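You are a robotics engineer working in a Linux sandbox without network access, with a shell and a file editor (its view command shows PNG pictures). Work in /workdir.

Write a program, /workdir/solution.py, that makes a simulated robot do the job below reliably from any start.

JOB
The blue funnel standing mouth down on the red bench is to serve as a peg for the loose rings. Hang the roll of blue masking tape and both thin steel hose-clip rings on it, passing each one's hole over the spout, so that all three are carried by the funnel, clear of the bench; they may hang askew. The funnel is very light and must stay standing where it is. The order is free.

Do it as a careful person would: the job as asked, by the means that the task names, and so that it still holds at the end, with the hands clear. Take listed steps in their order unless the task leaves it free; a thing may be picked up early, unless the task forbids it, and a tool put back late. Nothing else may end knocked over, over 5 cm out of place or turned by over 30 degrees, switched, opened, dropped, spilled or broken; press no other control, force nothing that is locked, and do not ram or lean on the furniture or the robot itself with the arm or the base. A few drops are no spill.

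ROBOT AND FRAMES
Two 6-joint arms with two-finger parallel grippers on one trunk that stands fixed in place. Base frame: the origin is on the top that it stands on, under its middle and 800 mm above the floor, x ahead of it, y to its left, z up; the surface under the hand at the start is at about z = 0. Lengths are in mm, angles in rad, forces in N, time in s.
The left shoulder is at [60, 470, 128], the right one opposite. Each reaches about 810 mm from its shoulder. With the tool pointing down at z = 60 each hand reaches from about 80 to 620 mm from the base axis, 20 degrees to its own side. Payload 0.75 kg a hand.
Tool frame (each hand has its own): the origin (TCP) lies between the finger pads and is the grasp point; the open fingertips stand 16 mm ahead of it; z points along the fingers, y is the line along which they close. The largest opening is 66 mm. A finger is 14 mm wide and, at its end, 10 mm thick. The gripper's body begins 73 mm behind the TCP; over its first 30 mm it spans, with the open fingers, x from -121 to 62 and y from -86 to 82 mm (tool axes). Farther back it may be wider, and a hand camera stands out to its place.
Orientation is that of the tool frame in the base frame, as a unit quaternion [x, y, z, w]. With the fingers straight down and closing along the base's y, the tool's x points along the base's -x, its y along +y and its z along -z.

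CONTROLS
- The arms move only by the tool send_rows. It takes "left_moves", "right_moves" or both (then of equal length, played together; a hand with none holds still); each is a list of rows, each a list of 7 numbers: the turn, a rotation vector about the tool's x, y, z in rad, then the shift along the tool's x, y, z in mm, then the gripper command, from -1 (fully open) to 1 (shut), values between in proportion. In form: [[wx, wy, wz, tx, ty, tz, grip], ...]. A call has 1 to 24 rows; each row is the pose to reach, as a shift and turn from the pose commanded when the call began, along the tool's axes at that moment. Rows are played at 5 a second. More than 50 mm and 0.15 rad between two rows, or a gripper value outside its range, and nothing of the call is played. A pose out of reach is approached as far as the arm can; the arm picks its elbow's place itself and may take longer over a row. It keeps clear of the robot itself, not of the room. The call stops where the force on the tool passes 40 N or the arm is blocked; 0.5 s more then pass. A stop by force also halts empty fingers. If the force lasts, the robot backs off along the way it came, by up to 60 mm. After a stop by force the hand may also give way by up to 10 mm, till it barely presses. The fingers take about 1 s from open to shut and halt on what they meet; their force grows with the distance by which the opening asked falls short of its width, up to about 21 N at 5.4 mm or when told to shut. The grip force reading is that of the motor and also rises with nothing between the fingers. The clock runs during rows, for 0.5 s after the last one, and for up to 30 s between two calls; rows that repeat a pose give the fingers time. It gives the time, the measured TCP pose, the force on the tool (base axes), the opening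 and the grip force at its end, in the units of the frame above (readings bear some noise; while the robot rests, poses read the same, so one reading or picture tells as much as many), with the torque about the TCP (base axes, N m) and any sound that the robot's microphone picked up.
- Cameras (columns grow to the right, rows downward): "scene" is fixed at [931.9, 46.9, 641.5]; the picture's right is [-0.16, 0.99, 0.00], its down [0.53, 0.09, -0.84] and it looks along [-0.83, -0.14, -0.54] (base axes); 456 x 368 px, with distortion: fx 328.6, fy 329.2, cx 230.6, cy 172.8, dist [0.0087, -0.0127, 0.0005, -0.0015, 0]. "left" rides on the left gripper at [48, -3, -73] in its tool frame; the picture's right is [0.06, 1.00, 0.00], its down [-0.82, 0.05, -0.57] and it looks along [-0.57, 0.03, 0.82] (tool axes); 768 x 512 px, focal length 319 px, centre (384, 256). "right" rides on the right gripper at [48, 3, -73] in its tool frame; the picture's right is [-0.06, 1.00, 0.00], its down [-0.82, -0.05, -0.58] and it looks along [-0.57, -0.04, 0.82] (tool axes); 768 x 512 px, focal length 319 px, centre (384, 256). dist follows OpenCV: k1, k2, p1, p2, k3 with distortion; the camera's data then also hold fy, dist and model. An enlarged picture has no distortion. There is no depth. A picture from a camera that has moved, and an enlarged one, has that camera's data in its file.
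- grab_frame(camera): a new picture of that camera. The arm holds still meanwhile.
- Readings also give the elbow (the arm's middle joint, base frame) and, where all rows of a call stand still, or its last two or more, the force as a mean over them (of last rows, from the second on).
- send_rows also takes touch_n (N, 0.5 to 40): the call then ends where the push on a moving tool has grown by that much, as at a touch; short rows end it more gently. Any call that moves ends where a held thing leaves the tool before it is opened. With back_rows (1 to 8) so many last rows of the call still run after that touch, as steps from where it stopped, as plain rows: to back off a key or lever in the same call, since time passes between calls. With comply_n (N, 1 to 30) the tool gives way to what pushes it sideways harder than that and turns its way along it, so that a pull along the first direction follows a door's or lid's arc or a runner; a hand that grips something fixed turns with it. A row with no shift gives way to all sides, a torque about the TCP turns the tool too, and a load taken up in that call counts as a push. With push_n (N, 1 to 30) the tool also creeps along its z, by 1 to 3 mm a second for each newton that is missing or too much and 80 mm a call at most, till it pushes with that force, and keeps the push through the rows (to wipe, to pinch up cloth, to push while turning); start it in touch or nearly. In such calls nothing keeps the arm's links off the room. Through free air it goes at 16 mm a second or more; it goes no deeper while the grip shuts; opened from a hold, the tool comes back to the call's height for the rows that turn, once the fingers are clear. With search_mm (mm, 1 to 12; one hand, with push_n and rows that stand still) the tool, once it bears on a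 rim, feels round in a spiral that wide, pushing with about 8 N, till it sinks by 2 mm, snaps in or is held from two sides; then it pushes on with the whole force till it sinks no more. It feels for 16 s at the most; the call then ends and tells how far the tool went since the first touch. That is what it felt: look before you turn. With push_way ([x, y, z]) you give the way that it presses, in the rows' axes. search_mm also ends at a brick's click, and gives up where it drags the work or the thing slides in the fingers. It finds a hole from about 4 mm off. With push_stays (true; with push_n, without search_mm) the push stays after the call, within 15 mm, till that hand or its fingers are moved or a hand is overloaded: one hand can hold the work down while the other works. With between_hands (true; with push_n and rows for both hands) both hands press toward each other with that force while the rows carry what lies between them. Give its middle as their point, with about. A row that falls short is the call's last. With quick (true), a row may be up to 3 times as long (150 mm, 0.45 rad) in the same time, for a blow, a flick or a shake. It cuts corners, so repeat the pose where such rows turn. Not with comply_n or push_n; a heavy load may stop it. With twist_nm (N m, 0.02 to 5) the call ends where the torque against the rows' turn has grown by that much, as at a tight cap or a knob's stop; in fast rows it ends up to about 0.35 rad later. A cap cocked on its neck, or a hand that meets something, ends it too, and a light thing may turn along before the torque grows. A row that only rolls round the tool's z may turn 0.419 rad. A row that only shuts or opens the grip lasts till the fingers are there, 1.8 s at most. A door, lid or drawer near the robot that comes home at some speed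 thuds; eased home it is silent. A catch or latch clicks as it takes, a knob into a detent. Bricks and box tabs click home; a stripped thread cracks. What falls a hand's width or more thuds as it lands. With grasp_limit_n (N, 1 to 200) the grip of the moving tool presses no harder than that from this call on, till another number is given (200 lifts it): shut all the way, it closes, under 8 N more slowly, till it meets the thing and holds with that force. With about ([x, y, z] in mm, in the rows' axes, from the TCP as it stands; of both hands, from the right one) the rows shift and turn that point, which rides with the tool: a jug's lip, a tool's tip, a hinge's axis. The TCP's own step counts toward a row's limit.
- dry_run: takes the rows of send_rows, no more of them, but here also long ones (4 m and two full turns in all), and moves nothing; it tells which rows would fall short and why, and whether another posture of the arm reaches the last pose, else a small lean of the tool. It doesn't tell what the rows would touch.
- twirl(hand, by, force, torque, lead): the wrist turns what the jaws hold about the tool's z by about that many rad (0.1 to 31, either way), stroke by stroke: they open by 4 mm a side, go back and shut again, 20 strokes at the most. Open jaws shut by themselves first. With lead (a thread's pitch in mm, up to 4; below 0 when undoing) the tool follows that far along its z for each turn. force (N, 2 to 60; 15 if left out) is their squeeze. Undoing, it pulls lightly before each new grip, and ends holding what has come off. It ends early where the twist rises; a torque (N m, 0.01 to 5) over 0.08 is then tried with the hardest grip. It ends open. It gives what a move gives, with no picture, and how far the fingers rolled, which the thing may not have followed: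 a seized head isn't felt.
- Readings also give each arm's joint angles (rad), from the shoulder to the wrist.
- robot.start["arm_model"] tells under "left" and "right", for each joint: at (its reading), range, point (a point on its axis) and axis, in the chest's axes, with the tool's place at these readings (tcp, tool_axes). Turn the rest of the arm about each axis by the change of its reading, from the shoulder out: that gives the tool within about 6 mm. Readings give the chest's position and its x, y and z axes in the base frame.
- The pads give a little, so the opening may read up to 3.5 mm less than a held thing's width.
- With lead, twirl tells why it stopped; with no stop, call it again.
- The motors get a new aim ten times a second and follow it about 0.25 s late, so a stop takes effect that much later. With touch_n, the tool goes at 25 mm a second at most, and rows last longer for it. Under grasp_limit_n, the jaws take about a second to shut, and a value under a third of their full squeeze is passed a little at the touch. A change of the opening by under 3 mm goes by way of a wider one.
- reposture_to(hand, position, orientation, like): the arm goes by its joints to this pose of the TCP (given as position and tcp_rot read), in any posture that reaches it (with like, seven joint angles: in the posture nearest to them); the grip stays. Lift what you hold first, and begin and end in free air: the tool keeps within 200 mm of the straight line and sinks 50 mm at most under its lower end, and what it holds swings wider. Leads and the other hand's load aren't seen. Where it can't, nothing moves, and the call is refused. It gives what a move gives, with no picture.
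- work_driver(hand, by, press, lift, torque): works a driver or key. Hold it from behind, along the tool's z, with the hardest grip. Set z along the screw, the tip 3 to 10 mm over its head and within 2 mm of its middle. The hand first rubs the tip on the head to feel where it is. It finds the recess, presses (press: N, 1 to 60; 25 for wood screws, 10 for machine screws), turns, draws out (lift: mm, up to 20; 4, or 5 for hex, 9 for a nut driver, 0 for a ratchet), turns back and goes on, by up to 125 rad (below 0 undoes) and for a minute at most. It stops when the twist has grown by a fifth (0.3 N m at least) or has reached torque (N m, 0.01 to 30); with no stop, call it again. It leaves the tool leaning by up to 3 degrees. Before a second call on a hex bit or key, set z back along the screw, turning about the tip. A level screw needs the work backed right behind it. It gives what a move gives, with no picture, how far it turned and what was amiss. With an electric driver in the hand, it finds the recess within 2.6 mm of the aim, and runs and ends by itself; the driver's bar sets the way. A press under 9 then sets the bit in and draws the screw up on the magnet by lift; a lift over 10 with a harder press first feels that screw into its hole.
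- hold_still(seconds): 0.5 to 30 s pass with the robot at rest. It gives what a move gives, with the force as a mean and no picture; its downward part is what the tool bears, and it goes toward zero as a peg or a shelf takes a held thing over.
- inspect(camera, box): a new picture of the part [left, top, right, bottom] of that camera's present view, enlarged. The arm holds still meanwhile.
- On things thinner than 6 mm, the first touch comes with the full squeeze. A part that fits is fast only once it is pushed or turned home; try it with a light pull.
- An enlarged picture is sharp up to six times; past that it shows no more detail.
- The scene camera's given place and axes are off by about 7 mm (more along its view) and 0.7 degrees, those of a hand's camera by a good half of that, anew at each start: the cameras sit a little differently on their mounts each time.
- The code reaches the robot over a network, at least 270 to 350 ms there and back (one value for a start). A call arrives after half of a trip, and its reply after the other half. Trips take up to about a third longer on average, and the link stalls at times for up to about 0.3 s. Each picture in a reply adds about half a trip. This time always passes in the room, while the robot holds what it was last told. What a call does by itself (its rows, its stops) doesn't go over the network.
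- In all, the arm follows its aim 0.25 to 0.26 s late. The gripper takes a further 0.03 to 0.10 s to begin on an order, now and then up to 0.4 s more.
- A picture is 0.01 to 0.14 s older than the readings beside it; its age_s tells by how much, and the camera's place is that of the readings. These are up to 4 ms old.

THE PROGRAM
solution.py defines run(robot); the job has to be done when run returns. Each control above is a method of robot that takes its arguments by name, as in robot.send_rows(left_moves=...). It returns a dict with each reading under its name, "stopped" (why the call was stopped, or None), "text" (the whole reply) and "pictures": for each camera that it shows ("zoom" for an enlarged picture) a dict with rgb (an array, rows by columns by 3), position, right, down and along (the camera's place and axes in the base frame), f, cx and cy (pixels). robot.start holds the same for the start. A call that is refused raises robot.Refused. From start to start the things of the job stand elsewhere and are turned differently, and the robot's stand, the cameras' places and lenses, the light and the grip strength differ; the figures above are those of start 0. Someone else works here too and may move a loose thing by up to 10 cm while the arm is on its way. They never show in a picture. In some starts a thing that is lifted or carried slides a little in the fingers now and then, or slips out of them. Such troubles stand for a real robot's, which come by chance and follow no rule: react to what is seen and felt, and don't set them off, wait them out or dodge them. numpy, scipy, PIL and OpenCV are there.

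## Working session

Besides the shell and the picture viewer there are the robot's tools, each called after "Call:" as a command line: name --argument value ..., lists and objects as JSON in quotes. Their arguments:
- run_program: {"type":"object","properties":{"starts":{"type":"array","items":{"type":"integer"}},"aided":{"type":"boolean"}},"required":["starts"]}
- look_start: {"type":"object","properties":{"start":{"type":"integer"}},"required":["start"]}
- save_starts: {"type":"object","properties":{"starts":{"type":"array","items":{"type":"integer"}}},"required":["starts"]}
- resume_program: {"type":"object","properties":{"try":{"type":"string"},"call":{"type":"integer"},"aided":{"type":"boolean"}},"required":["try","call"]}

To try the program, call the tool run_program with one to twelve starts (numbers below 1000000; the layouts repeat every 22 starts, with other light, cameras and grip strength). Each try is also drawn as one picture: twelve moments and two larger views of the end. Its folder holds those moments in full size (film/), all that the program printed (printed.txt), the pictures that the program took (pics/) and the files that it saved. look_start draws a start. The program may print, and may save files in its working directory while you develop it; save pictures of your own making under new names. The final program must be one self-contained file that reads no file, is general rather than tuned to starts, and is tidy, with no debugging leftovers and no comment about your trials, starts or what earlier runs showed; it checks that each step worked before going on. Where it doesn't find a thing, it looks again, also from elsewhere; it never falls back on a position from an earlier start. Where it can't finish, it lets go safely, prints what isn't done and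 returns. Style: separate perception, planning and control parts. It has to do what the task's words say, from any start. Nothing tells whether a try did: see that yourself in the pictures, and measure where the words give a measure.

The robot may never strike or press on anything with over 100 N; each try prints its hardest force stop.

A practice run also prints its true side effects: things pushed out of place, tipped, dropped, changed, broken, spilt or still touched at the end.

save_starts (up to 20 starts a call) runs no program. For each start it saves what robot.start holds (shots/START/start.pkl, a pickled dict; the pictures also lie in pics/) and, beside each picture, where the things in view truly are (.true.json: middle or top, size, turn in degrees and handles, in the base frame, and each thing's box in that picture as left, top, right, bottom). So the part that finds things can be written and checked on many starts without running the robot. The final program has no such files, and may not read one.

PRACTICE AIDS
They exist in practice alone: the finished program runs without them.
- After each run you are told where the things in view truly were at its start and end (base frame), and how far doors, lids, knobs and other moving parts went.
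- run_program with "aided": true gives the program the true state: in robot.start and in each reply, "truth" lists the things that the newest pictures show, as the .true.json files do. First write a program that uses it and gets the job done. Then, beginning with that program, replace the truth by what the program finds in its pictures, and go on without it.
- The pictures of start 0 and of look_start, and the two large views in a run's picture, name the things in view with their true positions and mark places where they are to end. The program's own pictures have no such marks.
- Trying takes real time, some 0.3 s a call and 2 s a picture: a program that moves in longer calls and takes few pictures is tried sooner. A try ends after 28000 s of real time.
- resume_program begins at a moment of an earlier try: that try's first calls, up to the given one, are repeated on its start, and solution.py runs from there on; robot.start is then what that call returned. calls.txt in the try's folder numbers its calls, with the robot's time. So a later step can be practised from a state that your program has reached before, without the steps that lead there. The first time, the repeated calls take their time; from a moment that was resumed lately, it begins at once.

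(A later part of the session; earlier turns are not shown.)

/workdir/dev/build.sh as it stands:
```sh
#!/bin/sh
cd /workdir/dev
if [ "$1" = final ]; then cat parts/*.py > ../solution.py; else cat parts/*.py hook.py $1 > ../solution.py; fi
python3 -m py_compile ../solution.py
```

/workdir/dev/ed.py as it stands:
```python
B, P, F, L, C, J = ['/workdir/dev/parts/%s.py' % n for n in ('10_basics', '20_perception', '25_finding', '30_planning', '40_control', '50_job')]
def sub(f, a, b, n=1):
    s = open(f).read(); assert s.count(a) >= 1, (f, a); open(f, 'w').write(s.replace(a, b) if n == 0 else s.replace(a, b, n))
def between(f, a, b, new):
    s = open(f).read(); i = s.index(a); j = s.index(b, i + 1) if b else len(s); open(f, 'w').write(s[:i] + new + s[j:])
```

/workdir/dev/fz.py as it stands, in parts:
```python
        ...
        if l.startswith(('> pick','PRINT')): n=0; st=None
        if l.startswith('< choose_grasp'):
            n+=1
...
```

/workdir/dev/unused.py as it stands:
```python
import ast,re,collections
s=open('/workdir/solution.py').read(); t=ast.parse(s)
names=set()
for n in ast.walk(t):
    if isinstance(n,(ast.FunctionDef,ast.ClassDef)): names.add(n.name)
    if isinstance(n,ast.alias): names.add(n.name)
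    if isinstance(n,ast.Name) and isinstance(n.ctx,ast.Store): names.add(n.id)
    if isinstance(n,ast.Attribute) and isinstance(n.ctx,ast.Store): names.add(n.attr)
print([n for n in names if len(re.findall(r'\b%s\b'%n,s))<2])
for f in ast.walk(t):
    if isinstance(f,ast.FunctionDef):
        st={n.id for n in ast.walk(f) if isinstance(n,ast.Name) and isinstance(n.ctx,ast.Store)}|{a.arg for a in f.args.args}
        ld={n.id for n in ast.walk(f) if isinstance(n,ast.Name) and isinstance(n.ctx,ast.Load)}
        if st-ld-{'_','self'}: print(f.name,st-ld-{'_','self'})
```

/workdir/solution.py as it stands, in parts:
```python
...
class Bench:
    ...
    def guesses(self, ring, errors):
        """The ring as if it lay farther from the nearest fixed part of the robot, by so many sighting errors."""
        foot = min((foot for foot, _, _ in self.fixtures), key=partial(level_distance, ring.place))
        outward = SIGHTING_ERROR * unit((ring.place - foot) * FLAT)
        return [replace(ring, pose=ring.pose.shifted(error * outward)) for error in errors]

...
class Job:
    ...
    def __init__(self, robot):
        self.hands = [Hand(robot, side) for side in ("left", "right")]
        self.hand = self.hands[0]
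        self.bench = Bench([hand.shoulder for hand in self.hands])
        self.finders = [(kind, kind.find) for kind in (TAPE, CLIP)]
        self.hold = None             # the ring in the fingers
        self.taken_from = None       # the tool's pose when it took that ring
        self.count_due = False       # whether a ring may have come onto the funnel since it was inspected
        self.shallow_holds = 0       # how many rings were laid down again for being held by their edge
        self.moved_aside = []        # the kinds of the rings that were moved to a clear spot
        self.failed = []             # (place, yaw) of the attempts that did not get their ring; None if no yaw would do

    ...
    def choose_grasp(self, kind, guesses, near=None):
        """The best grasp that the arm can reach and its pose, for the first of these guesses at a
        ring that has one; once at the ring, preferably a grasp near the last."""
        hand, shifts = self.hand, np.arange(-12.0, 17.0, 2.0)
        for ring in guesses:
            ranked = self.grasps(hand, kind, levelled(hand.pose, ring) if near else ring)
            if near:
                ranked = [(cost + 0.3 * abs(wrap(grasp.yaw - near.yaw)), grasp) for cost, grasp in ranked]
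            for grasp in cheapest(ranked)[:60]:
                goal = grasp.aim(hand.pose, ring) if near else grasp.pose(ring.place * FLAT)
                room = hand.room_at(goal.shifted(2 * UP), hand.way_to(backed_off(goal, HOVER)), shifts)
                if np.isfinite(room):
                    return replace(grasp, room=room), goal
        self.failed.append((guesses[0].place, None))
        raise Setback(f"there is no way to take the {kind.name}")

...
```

```bash
cd /workdir/runs; for s in 138 0; do echo "== $s"; grep -E "^ROUND|^< choose_grasp|TEXT \[.l|can_close|reposture" 057_start$s/log.txt | sed 's/ cpu.*//; s/< choose_grasp /   /' | cut -c1-200; done
```

```text
== 138
ROUND pick [133.  -37.5  10.9] truth [[117.0, -7.0], [64.0, 177.0]]
   yaw -0.23 pitch 0.00 off 0 room 16 
   yaw -0.11 pitch 0.00 off 0 room 16 
ROUND setback the hose clip is not where it was
ROUND pick [ 64.8 144.8   3.7] truth [[49.0, -45.0], [64.0, 177.0]]
   yaw -2.61 pitch 0.00 off 0 room 16 
   yaw -3.08 pitch 0.18 off 0 room 16 
     can_close off 0.7 1.8 1.3
ROUND held bite 7.4 askew 0.16
ROUND lay at [44.8 63.4  0. ] r 78
ROUND pick [54.6 36.8 -2.4] truth [[49.0, -45.0], [54.0, 77.0]]
   yaw 0.67 pitch -0.42 off -2 room 16 
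   yaw 0.95 pitch -0.42 off 0 room 16 
     can_close off 0.4 1.9 -1.8
ROUND held bite 4.5 askew 0.45
ROUND lay at [25.6 85.2  0. ] r 89
ROUND pick [33.  59.  -2.2] truth [[49.0, -45.0], [34.0, 99.0]]
   yaw 1.06 pitch -0.30 off 0 room 16 
   yaw 1.03 pitch -0.30 off 0 room 16 
     can_close off 0.5 2.6 -0.0
ROUND setback the hose clip is not in the fingers
ROUND pick [15.2 62.5  9.5] truth [[49.0, -45.0], [27.0, 90.0]]
   yaw 1.02 pitch -0.30 off 0 room 16 
ROUND setback there is no way to take the hose clip
ROUND pick [15.1 62.3  8.8] truth [[49.0, -45.0], [27.0, 90.0]]
   yaw 1.02 pitch -0.30 off 0 room 16 
ROUND setback there is no way to take the hose clip
ROUND pick [15.3 63.1  9.1] truth [[49.0, -45.0], [27.0, 90.0]]
   yaw 1.02 pitch -0.30 off 0 room 16 
   yaw 1.01 pitch -0.30 off 0 room 16 
     can_close off 0.3 -0.2 -0.5
ROUND held bite 6.2 askew 0.28
ROUND lay at [-9.7 86.9  0. ] r 87
ROUND pick [ 8.6 61.  -4.3] truth [[49.0, -45.0], [6.0, 103.0]]
   yaw 1.00 pitch -0.15 off 0 room 16 
   yaw 1.00 pitch -0.30 off -5 room 16 
     can_close off -1.3 3.7 -2.1
     can_close off -1.3 3.7 -2.1
ROUND setback the hose clip is not in the fingers
ROUND pick [15.8 59.2  7.3] truth [[49.0, -45.0], [22.0, 84.0]]
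   yaw 1.03 pitch -0.30 off -5 room 16 
   yaw 1.02 pitch -0.42 off -5 room 16 
     can_close off -0.7 0.9 -1.2
ROUND held bite 5.0 askew 0.42
ROUND lay at [77.5 34.9  0. ] r 85
ROUND setback stopped in row 8 (left hand): the held thing left the tool
ROUND pick [23.8 67.9  6.9] truth [[49.0, -45.0], [30.0, 86.0]]
   yaw 1.04 pitch -0.30 off -5 room 16 
  #190 reposture [ 34.1  97.7 201.1] [ 34.4  97.7 201.1] None
   yaw 1.03 pitch -0.30 off -5 room 16 
     can_close off -2.2 -2.3 -1.0
ROUND setback the hose clip is not in the fingers
== 0
ROUND pick [140.4 -76.7  17. ] truth [[139.0, -53.0], [66.0, 296.0]]
   yaw -0.67 pitch 0.18 off 0 room 16 
   yaw -0.67 pitch 0.18 off 0 room 16 
     can_close off -2.2 1.3 0.1
ROUND held bite 6.5 askew 0.16
ROUND lay at [66.4 60.2  0. ] r 90
ROUND pick [69.5 49.3 -2.8] truth [[72.0, 66.0], [66.0, 296.0]]
   yaw 1.15 pitch -0.15 off 0 room 16 
   yaw 0.85 pitch -0.30 off 0 room 16 
     can_close off 0.2 2.0 0.4
ROUND held bite 6.7 askew 0.23
ROUND lay at [30.6 70.2  0. ] r 77
ROUND pick [33.1 59.8 -2. ] truth [[36.0, 77.0], [66.0, 296.0]]
   yaw 1.06 pitch -0.42 off 0 room 16 
   yaw 1.05 pitch -0.30 off 0 room 16 
     can_close off 0.3 2.0 -0.2
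ROUND held bite 6.1 askew 0.30
ROUND lay at [-19.4  82.9   0. ] r 85
ROUND pick [-9.9 67.3 -5.3] truth [[-2.0, 86.0], [66.0, 296.0]]
   yaw -4.29 pitch -0.30 off 0 room 16 
   yaw -4.48 pitch -0.30 off 0 room 16 
     can_close off -0.9 2.5 -0.3
ROUND held bite 5.7 askew 0.28
ROUND lay at [63.7 47.4  0. ] r 79
ROUND pick [64.2 37.1 -1.2] truth [[65.0, 54.0], [66.0, 296.0]]
   yaw 0.84 pitch -0.30 off 4 room 16 
   yaw 0.83 pitch -0.30 off 0 room 16 
     can_close off 0.8 0.8 -0.7
ROUND held bite 6.0 askew 0.29
ROUND lay at [-46.8  61.8   0. ] r 78
    TEXT ["left hand out of reach, approached as far as the arm can: row 1 (row 1: the arm would meet the robot's body; short by 4.0 mm and 0.105 rad)"]
ROUND setback the left hand cannot get where it should
  #170 reposture [ 72.  149.  203.3] [ 72.2 149.  203. ] None
ROUND lost
```

```bash
cd /workdir/runs; awk '/ROUND pick \[33\./{f=1} /ROUND lay at \[-9/{f=0} f' 057_start138/log.txt | grep -vE "^ +err|^[<>] (let_go|pick)|^> choose" | sed 's/ d=\[[^]]*\]//; s/ cpu.*//' | cut -c1-190 | head -90
```

```text
ROUND pick [33.  59.  -2.2] truth [[49.0, -45.0], [34.0, 99.0]]
< choose_grasp yaw 1.06 pitch -0.30 off 0 room 16 
  #81 rows l n=23 t=241.1 p=[ 73.1  85.4 202.1] w=66.1 F=[  0. -14.   4.] 
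  #82 rows l n=10 t=243.9 p=[ 51.9  93.6 122.9] w=66.1 F=[-1. -1.  6.] 
  #83 look 27 
  #84 look 28 zoom
     fit clip s=0.89 at [20.7 76.8  7.2] tilt [-0.1  0.2] | in tool [ -4.6  19.  119.1] [16.7  0. ]
< choose_grasp yaw 1.03 pitch -0.30 off 0 room 16 
  #86 rows l n=3 t=250.5 p=[ 40.4 111.  127.9] w=66.1 F=[ -1. -13.  -1.] 
  #87 look 29 zoom
     fit clip s=0.91 at [22.3 77.6  8.2] tilt [-3.   2.1] | in tool [  2.3  -1.1 126. ] [16.5  3.3]
  #88 rows l n=8 t=254.8 p=[ 26.3 101.   69.1] w=66.1 F=[ 1. -1.  6.] 
  #89 look 30 zoom
     fit clip s=0.91 at [19.8 81.1  7.5] tilt [3.1 1.4] | in tool [ 2.1 -0.4 64.9] [14.2 -6.3]
  #90 rows l n=4 t=258.9 p=[30.9 93.  44.3] w=66.1 F=[-2. 10.  1.] 
  #91 look 31 zoom
     fit clip s=0.89 at [23.7 83.   5.2] tilt [-0.7 -1.5] | in tool [-1.2 -0.9 41. ] [21.   1.7]
  #92 rows l n=6 t=263.8 p=[29.5 85.6 22.8] w=66.1 F=[ 1. 10.  1.] 
  #93 rows l n=2 t=265.0 p=[26.3 85.9 22.4] w=66.1 F=[ 1. 10.  1.] 
  #94 look 32 zoom
     fit clip s=0.91 at [21.5 83.   5. ] tilt [0.7 1. ] | in tool [ 0.7  2.7 18.4] [14.1 -0.3]
     can_close off 0.5 2.6 -0.0
  #95 rows l n=3 t=269.0 p=[25.9 85.4 22.6] w=40.9 F=[1. 6. 0.] 
      truth hose clip [ 49. -45.   6.] t0 [36. 98.  6.] t0
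  #96 rows l n=7 t=271.2 p=[30.9 94.8 54.8] w=30.0 F=[ -1.   1. -10.] 
      truth hose clip [ 49. -45.   6.] t0 [27. 90.  6.] t0
ROUND setback the hose clip is not in the fingers
PRINT the hose clip is not in the fingers
  #97 rows l n=3 t=273.0 p=[31.9 94.  56.4] w=65.9 F=[-2. -3. -7.] 
  #98 rows l n=13 t=276.4 p=[ 43.3 114.6 142.6] w=65.9 F=[-0. -1. -9.] 
  #99 rows l n=6 t=278.5 p=[ 45.5 114.8 200.6] w=65.9 F=[ 0. -2. -8.] 
  #100 look 33 
     fit tape s=0.96 at [243.2 256.6  -6.2] tilt [1.7 2.6] | in tool [-268.9  -88.   147.3] [11.2 -1.7]
     fit clip s=0.74 at [15.2 62.5  9.5] tilt [-5.3  3.9] | in tool [ 11.7   3.3 200.4] [13.6  5. ]
ROUND pick [15.2 62.5  9.5] truth [[49.0, -45.0], [27.0, 90.0]]
< choose_grasp yaw 1.02 pitch -0.30 off 0 room 16 
  #102 rows l n=6 t=288.2 p=[ 35.5  95.5 123. ] w=65.9 F=[-0. -1.  6.] 
  #103 look 34 
  #104 look 35 zoom
     fit clip s=0.89 at [15.6 67.9  8.1] tilt [-3.3 -0.7] | in tool [ -0.4   3.  119.7] [19.   2.1]
ROUND setback there is no way to take the hose clip
PRINT there is no way to take the hose clip
  #105 rows l n=7 t=293.9 p=[ 43.6 109.1 166.9] w=65.9 F=[-2. -0. -8.] 
  #106 rows l n=4 t=295.5 p=[ 46.6 109.1 199.4] w=65.9 F=[-0.  0. -9.] 
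  #107 look 36 
     fit tape s=0.90 at [242.  256.4  -5.1] tilt [2.7 2.5] | in tool [-275.   -87.9  134.9] [12.6 -2.3]
     fit clip s=0.84 at [15.1 62.3  8.8] tilt [-6.5  6.3] | in tool [  1.2   6.9 198.7] [13.9  7.5]
ROUND pick [15.1 62.3  8.8] truth [[49.0, -45.0], [27.0, 90.0]]
< choose_grasp yaw 1.02 pitch -0.30 off 0 room 16 
  #109 rows l n=6 t=305.9 p=[ 34.4  95.2 123.4] w=65.9 F=[-1.  0.  5.] 
  #110 look 37 
  #111 look 38 zoom
     fit clip s=0.89 at [15.8 68.1  7.8] tilt [-3.6 -0.8] | in tool [ -1.3   1.7 119.6] [19.2  2.7]
ROUND setback there is no way to take the hose clip
PRINT there is no way to take the hose clip
  #112 rows l n=7 t=311.5 p=[ 42.  108.5 166.4] w=65.9 F=[-1. -1. -9.] 
  #113 rows l n=4 t=313.1 p=[ 44.6 108.1 200. ] w=65.9 F=[ 0. -0. -8.] 
  #114 look 39 
     fit tape s=0.88 at [242.  256.8  -4.7] tilt [2.7 2.5] | in tool [-277.3  -88.3  133.6] [12.7 -1.9]
     fit clip s=0.87 at [15.3 63.1  9.1] tilt [-5.7  3.9] | in tool [ -1.1   4.6 198.5] [15.7  6. ]
ROUND pick [15.3 63.1  9.1] truth [[49.0, -45.0], [27.0, 90.0]]
< choose_grasp yaw 1.02 pitch -0.30 off 0 room 16 
  #116 rows l n=6 t=323.6 p=[ 35.   97.2 123.3] w=65.9 F=[ 0. -1.  6.] 
  #117 look 40 
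  #118 look 41 zoom
     fit clip s=0.90 at [15.9 68.1  8. ] tilt [-3.1 -0.6] | in tool [ -0.1   1.3 120. ] [19.   2.3]
  #119 dry left hand would fall short: row 7, 8, 9, 10, 11 (row 7: the arm would meet the robot's body; short by 22.0 mm and 0.0 rad; another
< choose_grasp yaw 1.01 pitch -0.30 off 0 room 16 
  #120 rows l n=3 t=328.9 p=[ 26.1  99.1 132.9] w=65.9 F=[ 1.  0. -8.] 
  #121 look 42 zoom
     fit clip s=0.93 at [13.  67.4  7.7] tilt [2.9 1.7] | in tool [  1.6   0.6 129.6] [11.5 -4.6]
  #122 rows l n=8 t=332.3 p=[31.9 88.5 67.3] w=65.9 F=[-1. -2.  6.] 
  #123 look 43 zoom
     fit clip s=0.96 at [17.9 71.5  6.4] tilt [-2.5 -1.9] | in tool [ 0.5  1.  64.7] [22.4  2.3]
  #124 rows l n=4 t=335.9 p=[22.9 79.  45.2] w=65.9 F=[ 2. 12. -1.] 
  #125 look 44 zoom
     fit clip s=0.90 at [14.2 72.   5.5] tilt [ 2. -0.] | in tool [ 1.8  4.4 41.1] [12.5 -3.1]
  #126 rows l n=6 t=340.1 p=[19.6 77.3 23.2] w=65.4 F=[ 0. -2. 13.] 
  #127 look 45 zoom
     fit clip s=0.89 at [16.5 73.4  4.9] tilt [1.5 0.2] | in tool [-0.2 -0.2 18.9] [16.9  0.2]
     can_close off 0.3 -0.2 -0.5
  #128 rows l n=3 t=344.1 p=[21.7 76.7 22.6] w=39.0 F=[2. 4. 5.] 
      truth hose clip [ 49. -45.   6.] t0 [29. 89.  6.] t0
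  #129 rows l n=7 t=346.4 p=[29.5 85.5 54.6] w=39.0 F=[-2.  1. -9.] 
      truth hose clip [ 49. -45.   6.] t0 [37. 97. 38.] t1
  #130 look 46 zoom
     fit held s=0.36 at [26.5 81.  36.8] tilt [1.  1.2] | in tool [ 0.4 -0.3 18.5] [16.1  0.5]
ROUND held bite 6.2 askew 0.28
```

```bash
cd /workdir/dev; cat > /tmp/e.py <<'E'
from ed import *
sub(J,'''        self.failed.append((guesses[0].place, None))
''','''        self.failed.append((guesses[0].place, near.yaw if near else None))
''')
sub(J,'''# (place, yaw) of the attempts that did not get their ring; None if no yaw would do''','''# (place, yaw if one was tried) of the attempts that did not get their ring''')
E
PYTHONPATH=. python3 /tmp/e.py; ./build.sh final; python3 unused.py; awk 'length>120' ../solution.py; md5sum ../solution.py; rm -rf parts_058; cp -r parts parts_058
```

```text
['numpy', '__matmul__']
clip_outlines {'eye'}
hung_clip_outlines {'eye'}
cca3d4e75858b8d5a80b0ac10b91e3e4  ../solution.py
```

Call:
run_program --starts '[143,144,145,146,147,148,149,150,151,152,153]'

```text
start 143: the program ran to its end; ended at 661 s after 204 calls; force stops 1, the hardest at 48 N; side effects: none; picture: runs/058_start143/film.png
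truly, at the start (base frame, mm): masking tape middle [270.0, 450.0, 13.0], turned -90.0 degrees; funnel middle [211.0, 253.0, 63.0], turned 97.0 degrees; hose clip middle [9.0, 233.0, 6.0], turned 29.0 degrees; hose clip middle [167.0, 431.0, 6.0], turned -43.0 degrees; pink shop rag middle [404.0, -405.0, 14.0]; wire brush middle [305.0, -515.0, 20.0], turned -86.0 degrees; parts scale tare button middle [489.0, -555.0, 19.0], slid to -0.0 (shut 0.0, open 2.0); grease brush middle [410.0, -610.0, 5.0], turned -82.0 degrees; parts scale middle [575.0, -500.0, 9.0], turned -90.0 degrees; vernier gauge middle [207.0, -501.0, 3.0], turned -87.0 degrees; vernier slider middle [213.0, -455.0, 4.0], slid to 30.0 (shut 0.0, open 150.0); measuring jug middle [605.0, -325.0, 73.0], turned -20.0 degrees; C-clamp screw middle [278.0, -277.0, 13.0], turned to 0.0 degrees (shut 0.0, open 16920.0); black charger clamp middle [497.0, 446.0, 12.0], turned 56.0 degrees; tin of brake grease middle [515.0, -230.0, 15.0], turned -80.0 degrees; red clamp lead middle [489.0, 384.0, -9.0]
truly, at the end (base frame, mm): masking tape middle [212.0, 244.0, 47.0], turned 148.0 degrees; funnel middle [215.0, 251.0, 63.0], turned 97.0 degrees; hose clip middle [221.0, 240.0, 77.0], turned 77.0 degrees; hose clip middle [223.0, 242.0, 66.0], turned 82.0 degrees; pink shop rag middle [404.0, -405.0, 14.0]; wire brush middle [305.0, -515.0, 20.0], turned -86.0 degrees; parts scale tare button middle [489.0, -555.0, 19.0], slid to -0.0 (shut 0.0, open 2.0); grease brush middle [410.0, -610.0, 5.0], turned -82.0 degrees; parts scale middle [575.0, -500.0, 9.0], turned -90.0 degrees; vernier gauge middle [207.0, -501.0, 3.0], turned -87.0 degrees; vernier slider middle [213.0, -455.0, 4.0], slid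 to 30.0 (shut 0.0, open 150.0); measuring jug middle [605.0, -325.0, 73.0], turned -20.0 degrees; C-clamp screw middle [278.0, -277.0, 13.0], turned to 0.0 degrees (shut 0.0, open 16920.0); tin of brake grease middle [515.0, -230.0, 15.0], turned -80.0 degrees; black charger clamp middle [497.0, 446.0, 12.0], turned 56.0 degrees; old dirty brake caliper bleed screw middle [333.0, 602.0, 39.0], turned to 0.0 degrees (shut 0.0, open 90.0)
truly, parts that move: parts scale tare button slides from 0 (shut) to 2 (open) mm: -0 at the start, -0 to -0 on the way, -0 at the end; vernier slider slides from 0 (shut) to 150 (open) mm: 30 at the start, 30 to 30 on the way, 30 at the end; C-clamp screw turns from 0 (shut) to 16920 (open) degrees: 0 at the start, 0 to 0 on the way, 0 at the end; old dirty brake caliper bleed screw turns from 0 (shut) to 90 (open) degrees: 0 at the start, 0 to 0 on the way, 0 at the end; old dirty brake caliper right sleeve slides from 0 (shut) to 58 (open) mm: 0 at the start, 0 to 0 on the way, 0 at the end; old dirty brake caliper piston slides from 0 (shut) to 16 (open) mm: 8.4 at the start, 8.4 to 8.4 on the way, 8.4 at the end; old rusty brake caliper piston slides from 0 (shut) to 16 (open) mm: 8.4 at the start, 8.4 to 8.4 on the way, 8.4 at the end; old rusty brake caliper left sleeve slides from 0 (shut) to 58 (open) mm: 0 at the start, 0 to 0 on the way, 0 at the end
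Trying again: the hose clip is held only by its edge.
Trying again: stopped in row 1 (left hand): the force on the tool passed its limit at 48 N (the readings are from after the stop).
Done: roll of tape, 1 of 1 seen hanging on the funnel.
Done: hose clip, 2 of 2 seen hanging on the funnel.

start 144: the program ran to its end; ended at 359 s after 116 calls; force stops 0; side effects: none; picture: runs/058_start144/film.png
truly, at the start (base frame, mm): masking tape middle [260.0, 243.0, 13.0], turned -9.0 degrees; funnel middle [223.0, 89.0, 63.0], turned -176.0 degrees; hose clip middle [112.0, -36.0, 6.0], turned 179.0 degrees; hose clip middle [78.0, 177.0, 6.0], turned -23.0 degrees; C-clamp screw middle [278.0, -477.0, 13.0], turned to 0.0 degrees (shut 0.0, open 16920.0); tin of brake grease middle [515.0, -430.0, 15.0], turned -80.0 degrees; pink shop rag middle [404.0, -605.0, 14.0]; caliper guide pin middle [435.0, -329.0, 7.0], turned -99.0 degrees; C-clamp foot middle [274.0, -371.0, 13.0], slid to 0.0 (shut 0.0, open 118.0); measuring jug middle [605.0, -525.0, 73.0], turned -20.0 degrees; blue C-clamp middle [307.0, -318.0, 13.0], turned -88.0 degrees; lid middle [650.0, -385.0, 216.0], turned -82.0 degrees; black worn brake pad middle [195.0, -480.0, 5.0], turned -97.0 degrees; brake fluid bottle middle [650.0, -385.0, 112.0], turned -82.0 degrees; old dirty brake caliper bleed screw middle [333.0, 402.0, 39.0], turned to 0.0 degrees (shut 0.0, open 90.0); old dirty brake caliper right sleeve middle [285.0, 379.0, 35.0], slid to 0.0 (shut 0.0, open 58.0)
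truly, at the end (base frame, mm): masking tape middle [235.0, 93.0, 46.0], turned -1.0 degrees; funnel middle [224.0, 89.0, 63.0], turned -176.0 degrees; hose clip middle [239.0, 98.0, 66.0], turned 158.0 degrees; hose clip middle [236.0, 81.0, 74.0], turned 6.0 degrees; C-clamp screw middle [278.0, -477.0, 13.0], turned to 0.0 degrees (shut 0.0, open 16920.0); tin of brake grease middle [515.0, -430.0, 15.0], turned -80.0 degrees; pink shop rag middle [404.0, -605.0, 14.0]; caliper guide pin middle [435.0, -329.0, 7.0], turned -99.0 degrees; C-clamp foot middle [274.0, -371.0, 13.0], slid to 0.0 (shut 0.0, open 118.0); measuring jug middle [605.0, -525.0, 73.0], turned -20.0 degrees; blue C-clamp middle [307.0, -318.0, 13.0], turned -88.0 degrees; lid middle [650.0, -385.0, 216.0], turned -82.0 degrees; brake cleaner can middle [441.0, 523.0, 103.0], turned -160.0 degrees; black worn brake pad middle [195.0, -480.0, 5.0], turned -97.0 degrees; old dirty brake caliper middle [264.0, 429.0, 36.0], turned -94.0 degrees; brake fluid bottle middle [650.0, -385.0, 112.0], turned -82.0 degrees
truly, parts that move: C-clamp screw turns from 0 (shut) to 16920 (open) degrees: 0 at the start, 0 to 0 on the way, 0 at the end; C-clamp foot slides from 0 (shut) to 118 (open) mm: 0 at the start, 0 to 0 on the way, 0 at the end; old dirty brake caliper bleed screw turns from 0 (shut) to 90 (open) degrees: 0 at the start, 0 to 0 on the way, 0 at the end; old dirty brake caliper right sleeve slides from 0 (shut) to 58 (open) mm: 0 at the start, 0 to 0 on the way, 0 at the end; old dirty brake caliper piston slides from 0 (shut) to 16 (open) mm: 8.4 at the start, 8.4 to 8.4 on the way, 8.4 at the end; old dirty brake caliper left sleeve slides from 0 (shut) to 58 (open) mm: 0 at the start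, 0 to 0 on the way, 0 at the end; vernier slider slides from 0 (shut) to 150 (open) mm: 30 at the start, 30 to 30 on the way, 30 at the end; old rusty brake caliper left sleeve slides from 0 (shut) to 58 (open) mm: 0 at the start, 0 to 0 on the way, 0 at the end
Done: roll of tape, 1 of 1 seen hanging on the funnel.
Done: hose clip, 2 of 2 seen hanging on the funnel.

start 145: the program ran to its end; ended at 668 s after 241 calls; force stops 0; side effects: none; picture: runs/058_start145/film.png
truly, at the start (base frame, mm): masking tape middle [263.0, 255.0, 13.0], turned 88.0 degrees; funnel middle [205.0, 85.0, 63.0], turned -90.0 degrees; hose clip middle [81.0, 63.0, 6.0], turned 28.0 degrees; hose clip middle [30.0, 281.0, 6.0], turned 152.0 degrees; spray button middle [441.0, 523.0, 214.0], slid to -0.0 (shut 0.0, open 3.0); C-clamp screw middle [278.0, -477.0, 13.0], turned to 0.0 degrees (shut 0.0, open 16920.0); tin of brake grease middle [515.0, -430.0, 15.0], turned -80.0 degrees; pink shop rag middle [404.0, -605.0, 14.0]; brake cleaner can middle [441.0, 523.0, 103.0], turned -160.0 degrees; caliper guide pin middle [435.0, -329.0, 7.0], turned -99.0 degrees; measuring jug middle [605.0, -525.0, 73.0], turned -20.0 degrees; blue C-clamp middle [307.0, -318.0, 13.0], turned -88.0 degrees; old dirty brake caliper bleed screw middle [333.0, 402.0, 39.0], turned to 0.0 degrees (shut 0.0, open 90.0); brake fluid bottle middle [650.0, -385.0, 112.0], turned -82.0 degrees; old dirty brake caliper piston middle [263.0, 429.0, 37.0], slid to 8.4 (shut 0.0, open 16.0); clean new outer brake pad middle [442.0, 407.0, 41.0], turned -110.0 degrees
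truly, at the end (base frame, mm): masking tape middle [207.0, 90.0, 47.0], turned 167.0 degrees; funnel middle [203.0, 79.0, 63.0], turned -88.0 degrees; hose clip middle [201.0, 80.0, 65.0], turned -12.0 degrees; hose clip middle [205.0, 97.0, 75.0], turned 174.0 degrees; spray button middle [441.0, 523.0, 214.0], slid to -0.0 (shut 0.0, open 3.0); C-clamp screw middle [278.0, -477.0, 13.0], turned to 0.0 degrees (shut 0.0, open 16920.0); tin of brake grease middle [515.0, -430.0, 15.0], turned -80.0 degrees; pink shop rag middle [404.0, -605.0, 14.0]; caliper guide pin middle [435.0, -329.0, 7.0], turned -99.0 degrees; C-clamp foot middle [274.0, -371.0, 13.0], slid to 0.0 (shut 0.0, open 118.0); measuring jug middle [605.0, -525.0, 73.0], turned -20.0 degrees; blue C-clamp middle [307.0, -318.0, 13.0], turned -88.0 degrees; old dirty brake caliper bleed screw middle [333.0, 402.0, 39.0], turned to 0.0 degrees (shut 0.0, open 90.0); brake cleaner can middle [441.0, 523.0, 103.0], turned -160.0 degrees; old dirty brake caliper piston middle [263.0, 429.0, 37.0], slid to 8.4 (shut 0.0, open 16.0); old dirty brake caliper middle [264.0, 429.0, 36.0], turned -94.0 degrees
truly, parts that move: spray button slides from 0 (shut) to 3 (open) mm: -0 at the start, -0 to -0 on the way, -0 at the end; C-clamp screw turns from 0 (shut) to 16920 (open) degrees: 0 at the start, 0 to 0 on the way, 0 at the end; old dirty brake caliper bleed screw turns from 0 (shut) to 90 (open) degrees: 0 at the start, 0 to 0 on the way, 0 at the end; old dirty brake caliper piston slides from 0 (shut) to 16 (open) mm: 8.4 at the start, 8.4 to 8.4 on the way, 8.4 at the end; old dirty brake caliper right sleeve slides from 0 (shut) to 58 (open) mm: 0 at the start, 0 to 0 on the way, 0 at the end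; old dirty brake caliper left sleeve slides from 0 (shut) to 58 (open) mm: 0 at the start, 0 to 0 on the way, 0 at the end; old rusty brake caliper right sleeve slides from 0 (shut) to 58 (open) mm: 0 at the start, 0 to 0 on the way, 0 at the end; C-clamp foot slides from 0 (shut) to 118 (open) mm: 0 at the start, 0 to 0 on the way, 0 at the end
Trying again: the roll of tape is not where it was.
Trying again: the spout is not seen.
Trying again: stopped in row 19 (left hand): the held thing left the tool.
Done: roll of tape, 1 of 1 seen hanging on the funnel.
Done: hose clip, 2 of 2 seen hanging on the funnel.

start 146: the program ran to its end; ended at 437 s after 136 calls; force stops 0; side effects: none; picture: runs/058_start146/film.png
truly, at the start (base frame, mm): masking tape middle [270.0, 250.0, 13.0], turned -90.0 degrees; funnel middle [228.0, 86.0, 63.0], turned 88.0 degrees; hose clip middle [124.0, -127.0, 6.0], turned 14.0 degrees; hose clip middle [34.0, 173.0, 6.0], turned 55.0 degrees; spray button middle [441.0, 523.0, 214.0], slid to -0.0 (shut 0.0, open 3.0); brake cleaner can middle [441.0, 523.0, 103.0], turned -160.0 degrees; C-clamp screw middle [278.0, -477.0, 13.0], turned to 0.0 degrees (shut 0.0, open 16920.0); tin of brake grease middle [515.0, -430.0, 15.0], turned -80.0 degrees; pink shop rag middle [404.0, -605.0, 14.0]; caliper guide pin middle [435.0, -329.0, 7.0], turned -99.0 degrees; C-clamp foot middle [274.0, -371.0, 13.0], slid to 0.0 (shut 0.0, open 118.0); measuring jug middle [605.0, -525.0, 73.0], turned -20.0 degrees; blue C-clamp middle [307.0, -318.0, 13.0], turned -88.0 degrees; old dirty brake caliper bleed screw middle [333.0, 402.0, 39.0], turned to 0.0 degrees (shut 0.0, open 90.0); lid middle [650.0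, -385.0, 216.0], turned -82.0 degrees; black worn brake pad middle [195.0, -480.0, 5.0], turned -97.0 degrees
truly, at the end (base frame, mm): masking tape middle [229.0, 77.0, 45.0], turned -93.0 degrees; funnel middle [228.0, 87.0, 63.0], turned 88.0 degrees; hose clip middle [220.0, 73.0, 65.0], turned -82.0 degrees; hose clip middle [234.0, 67.0, 75.0], turned 17.0 degrees; spray button middle [441.0, 523.0, 214.0], slid to -0.0 (shut 0.0, open 3.0); brake cleaner can middle [441.0, 523.0, 103.0], turned -160.0 degrees; old dirty brake caliper middle [264.0, 429.0, 36.0], turned -94.0 degrees; clean new outer brake pad middle [442.0, 407.0, 41.0], turned -110.0 degrees; C-clamp foot middle [274.0, -371.0, 13.0], slid to 0.0 (shut 0.0, open 118.0); clean new inner brake pad middle [486.0, 391.0, 41.0], turned -110.0 degrees; blue C-clamp middle [307.0, -318.0, 13.0], turned -88.0 degrees; C-clamp screw middle [278.0, -477.0, 13.0], turned to 0.0 degrees (shut 0.0, open 16920.0); red charger clamp middle [643.0, 352.0, 235.0], turned 25.0 degrees; grey-brown brake caliper middle [504.0, 384.0, 36.0], turned -110.0 degrees; red clamp lever middle [640.0, 351.0, 208.0], turned to 5.7 degrees (shut 0.0, open 24.0); caliper guide pin middle [435.0, -329.0, 7.0], turned -99.0 degrees
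truly, parts that move: spray button slides from 0 (shut) to 3 (open) mm: -0 at the start, -0 to -0 on the way, -0 at the end; C-clamp screw turns from 0 (shut) to 16920 (open) degrees: 0 at the start, 0 to 0 on the way, 0 at the end; C-clamp foot slides from 0 (shut) to 118 (open) mm: 0 at the start, 0 to 0 on the way, 0 at the end; old dirty brake caliper bleed screw turns from 0 (shut) to 90 (open) degrees: 0 at the start, 0 to 0 on the way, 0 at the end; old dirty brake caliper piston slides from 0 (shut) to 16 (open) mm: 8.4 at the start, 8.4 to 8.4 on the way, 8.4 at the end; old dirty brake caliper right sleeve slides from 0 (shut) to 58 (open) mm: 0 at the start, 0 to 0 on the way, 0 at the end; old dirty brake caliper left sleeve slides from 0 (shut) to 58 (open) mm: 0 at the start, 0 to 0 on the way, 0 at the end; old rusty brake caliper left sleeve slides from 0 (shut) to 58 (open) mm: 0 at the start, 0 to 0 on the way, 0 at the end
Done: roll of tape, 1 of 1 seen hanging on the funnel.
Done: hose clip, 2 of 2 seen hanging on the funnel.

start 147: the program ran to its end; ended at 420 s after 135 calls; force stops 0; side effects: none; picture: runs/058_start147/film.png
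truly, at the start (base frame, mm): masking tape middle [256.0, 240.0, 13.0], turned 7.0 degrees; funnel middle [172.0, 72.0, 63.0], turned 160.0 degrees; hose clip middle [101.0, -132.0, 6.0], turned -142.0 degrees; hose clip middle [75.0, 206.0, 6.0], turned -115.0 degrees; spray button middle [441.0, 523.0, 214.0], slid to -0.0 (shut 0.0, open 3.0); C-clamp screw middle [278.0, -477.0, 13.0], turned to 0.0 degrees (shut 0.0, open 16920.0); tin of brake grease middle [515.0, -430.0, 15.0], turned -80.0 degrees; pink shop rag middle [404.0, -605.0, 14.0]; caliper guide pin middle [435.0, -329.0, 7.0], turned -99.0 degrees; measuring jug middle [605.0, -525.0, 73.0], turned -20.0 degrees; blue C-clamp middle [307.0, -318.0, 13.0], turned -88.0 degrees; old dirty brake caliper bleed screw middle [333.0, 402.0, 39.0], turned to 0.0 degrees (shut 0.0, open 90.0); old dirty brake caliper right sleeve middle [285.0, 379.0, 35.0], slid to 0.0 (shut 0.0, open 58.0); old dirty brake caliper piston middle [263.0, 429.0, 37.0], slid to 8.4 (shut 0.0, open 16.0); black worn brake pad middle [195.0, -480.0, 5.0], turned -97.0 degrees; brake cleaner can middle [441.0, 523.0, 103.0], turned -160.0 degrees
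truly, at the end (base frame, mm): masking tape middle [185.0, 71.0, 46.0], turned 8.0 degrees; funnel middle [171.0, 72.0, 63.0], turned 161.0 degrees; hose clip middle [191.0, 71.0, 76.0], turned 135.0 degrees; hose clip middle [178.0, 78.0, 65.0], turned -150.0 degrees; old dirty brake caliper bleed screw middle [333.0, 402.0, 39.0], turned to 0.0 degrees (shut 0.0, open 90.0); brake cleaner can middle [441.0, 523.0, 103.0], turned -160.0 degrees; old dirty brake caliper piston middle [263.0, 429.0, 37.0], slid to 8.4 (shut 0.0, open 16.0); old dirty brake caliper middle [264.0, 429.0, 36.0], turned -94.0 degrees; clean new outer brake pad middle [442.0, 407.0, 41.0], turned -110.0 degrees; C-clamp foot middle [274.0, -371.0, 13.0], slid to 0.0 (shut 0.0, open 118.0); blue C-clamp middle [307.0, -318.0, 13.0], turned -88.0 degrees; clean new inner brake pad middle [486.0, 391.0, 41.0], turned -110.0 degrees; C-clamp screw middle [278.0, -477.0, 13.0], turned to 0.0 degrees (shut 0.0, open 16920.0); grey-brown brake caliper middle [504.0, 384.0, 36.0], turned -110.0 degrees; caliper guide pin middle [435.0, -329.0, 7.0], turned -99.0 degrees; rusty worn brake pad middle [200.0, -305.0, 5.0], turned -82.0 degrees
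truly, parts that move: spray button slides from 0 (shut) to 3 (open) mm: -0 at the start, -0 to -0 on the way, -0 at the end; C-clamp screw turns from 0 (shut) to 16920 (open) degrees: 0 at the start, 0 to 0 on the way, 0 at the end; old dirty brake caliper bleed screw turns from 0 (shut) to 90 (open) degrees: 0 at the start, 0 to 0 on the way, 0 at the end; old dirty brake caliper right sleeve slides from 0 (shut) to 58 (open) mm: 0 at the start, 0 to 0 on the way, 0 at the end; old dirty brake caliper piston slides from 0 (shut) to 16 (open) mm: 8.4 at the start, 8.4 to 8.4 on the way, 8.4 at the end; old dirty brake caliper left sleeve slides from 0 (shut) to 58 (open) mm: 0 at the start, 0 to 0 on the way, 0 at the end; C-clamp foot slides from 0 (shut) to 118 (open) mm: 0 at the start, 0 to 0 on the way, 0 at the end; vernier slider slides from 0 (shut) to 150 (open) mm: 30 at the start, 30 to 30 on the way, 30 at the end
Done: roll of tape, 1 of 1 seen hanging on the funnel.
Done: hose clip, 2 of 2 seen hanging on the funnel.

start 148: the program ran to its end; ended at 528 s after 167 calls; force stops 0; side effects: none; picture: runs/058_start148/film.png
truly, at the start (base frame, mm): masking tape middle [232.0, 235.0, 13.0], turned -65.0 degrees; funnel middle [210.0, 51.0, 63.0], turned 95.0 degrees; hose clip middle [93.0, 20.0, 6.0], turned -135.0 degrees; hose clip middle [112.0, 271.0, 6.0], turned 89.0 degrees; spray button middle [441.0, 523.0, 214.0], slid to -0.0 (shut 0.0, open 3.0); brake cleaner can middle [441.0, 523.0, 103.0], turned -160.0 degrees; C-clamp screw middle [278.0, -477.0, 13.0], turned to 0.0 degrees (shut 0.0, open 16920.0); tin of brake grease middle [515.0, -430.0, 15.0], turned -80.0 degrees; pink shop rag middle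 [404.0, -605.0, 14.0]; caliper guide pin middle [435.0, -329.0, 7.0], turned -99.0 degrees; old dirty brake caliper bleed screw middle [333.0, 402.0, 39.0], turned to 0.0 degrees (shut 0.0, open 90.0); measuring jug middle [605.0, -525.0, 73.0], turned -20.0 degrees; clean new outer brake pad middle [442.0, 407.0, 41.0], turned -110.0 degrees; blue C-clamp middle [307.0, -318.0, 13.0], turned -88.0 degrees; old dirty brake caliper piston middle [263.0, 429.0, 37.0], slid to 8.4 (shut 0.0, open 16.0); clean new inner brake pad middle [486.0, 391.0, 41.0], turned -110.0 degrees
truly, at the end (base frame, mm): masking tape middle [213.0, 44.0, 45.0], turned -115.0 degrees; funnel middle [214.0, 51.0, 63.0], turned 95.0 degrees; hose clip middle [207.0, 47.0, 65.0], turned -131.0 degrees; hose clip middle [213.0, 47.0, 77.0], turned -154.0 degrees; spray button middle [441.0, 523.0, 214.0], slid to -0.0 (shut 0.0, open 3.0); C-clamp screw middle [278.0, -477.0, 13.0], turned to 0.0 degrees (shut 0.0, open 16920.0); tin of brake grease middle [515.0, -430.0, 15.0], turned -80.0 degrees; pink shop rag middle [404.0, -605.0, 14.0]; caliper guide pin middle [435.0, -329.0, 7.0], turned -99.0 degrees; measuring jug middle [605.0, -525.0, 73.0], turned -20.0 degrees; blue C-clamp middle [307.0, -318.0, 13.0], turned -88.0 degrees; brake cleaner can middle [441.0, 523.0, 103.0], turned -160.0 degrees; old dirty brake caliper piston middle [263.0, 429.0, 37.0], slid to 8.4 (shut 0.0, open 16.0); old dirty brake caliper middle [264.0, 429.0, 36.0], turned -94.0 degrees; black worn brake pad middle [195.0, -480.0, 5.0], turned -97.0 degrees; brake fluid bottle middle [650.0, -385.0, 112.0], turned -82.0 degrees
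truly, parts that move: spray button slides from 0 (shut) to 3 (open) mm: -0 at the start, -0 to -0 on the way, -0 at the end; C-clamp screw turns from 0 (shut) to 16920 (open) degrees: 0 at the start, 0 to 0 on the way, 0 at the end; old dirty brake caliper bleed screw turns from 0 (shut) to 90 (open) degrees: 0 at the start, 0 to 0 on the way, 0 at the end; old dirty brake caliper piston slides from 0 (shut) to 16 (open) mm: 8.4 at the start, 8.4 to 8.4 on the way, 8.4 at the end; old dirty brake caliper right sleeve slides from 0 (shut) to 58 (open) mm: 0 at the start, 0 to 0 on the way, 0 at the end; old dirty brake caliper left sleeve slides from 0 (shut) to 58 (open) mm: 0 at the start, 0 to 0 on the way, 0 at the end; vernier slider slides from 0 (shut) to 150 (open) mm: 30 at the start, 30 to 30 on the way, 30 at the end; C-clamp foot slides from 0 (shut) to 118 (open) mm: 0 at the start, 0 to 0 on the way, 0 at the end
Trying again: the hose clip is not where it was.
Trying again: stopped in row 7 (left hand): the held thing left the tool.
Done: roll of tape, 1 of 1 seen hanging on the funnel.
Done: hose clip, 2 of 2 seen hanging on the funnel.

start 149: the program ran to its end; ended at 552 s after 187 calls; force stops 0; side effects: none; picture: runs/058_start149/film.png
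truly, at the start (base frame, mm): masking tape middle [244.0, 437.0, 13.0], turned -92.0 degrees; funnel middle [195.0, 276.0, 63.0], turned 6.0 degrees; hose clip middle [31.0, 137.0, 6.0], turned 39.0 degrees; hose clip middle [73.0, 342.0, 6.0], turned 133.0 degrees; pink shop rag middle [404.0, -405.0, 14.0]; wire brush middle [305.0, -515.0, 20.0], turned -86.0 degrees; parts scale tare button middle [489.0, -555.0, 19.0], slid to -0.0 (shut 0.0, open 2.0); grease brush middle [410.0, -610.0, 5.0], turned -82.0 degrees; parts scale middle [575.0, -500.0, 9.0], turned -90.0 degrees; vernier gauge middle [207.0, -501.0, 3.0], turned -87.0 degrees; vernier slider middle [213.0, -455.0, 4.0], slid to 30.0 (shut 0.0, open 150.0); measuring jug middle [605.0, -325.0, 73.0], turned -20.0 degrees; C-clamp screw middle [278.0, -277.0, 13.0], turned to 0.0 degrees (shut 0.0, open 16920.0); tin of brake grease middle [515.0, -230.0, 15.0], turned -80.0 degrees; black worn brake pad middle [195.0, -280.0, 5.0], turned -97.0 degrees; old rusty brake caliper left sleeve middle [293.0, 118.0, 35.0], slid to 0.0 (shut 0.0, open 58.0)
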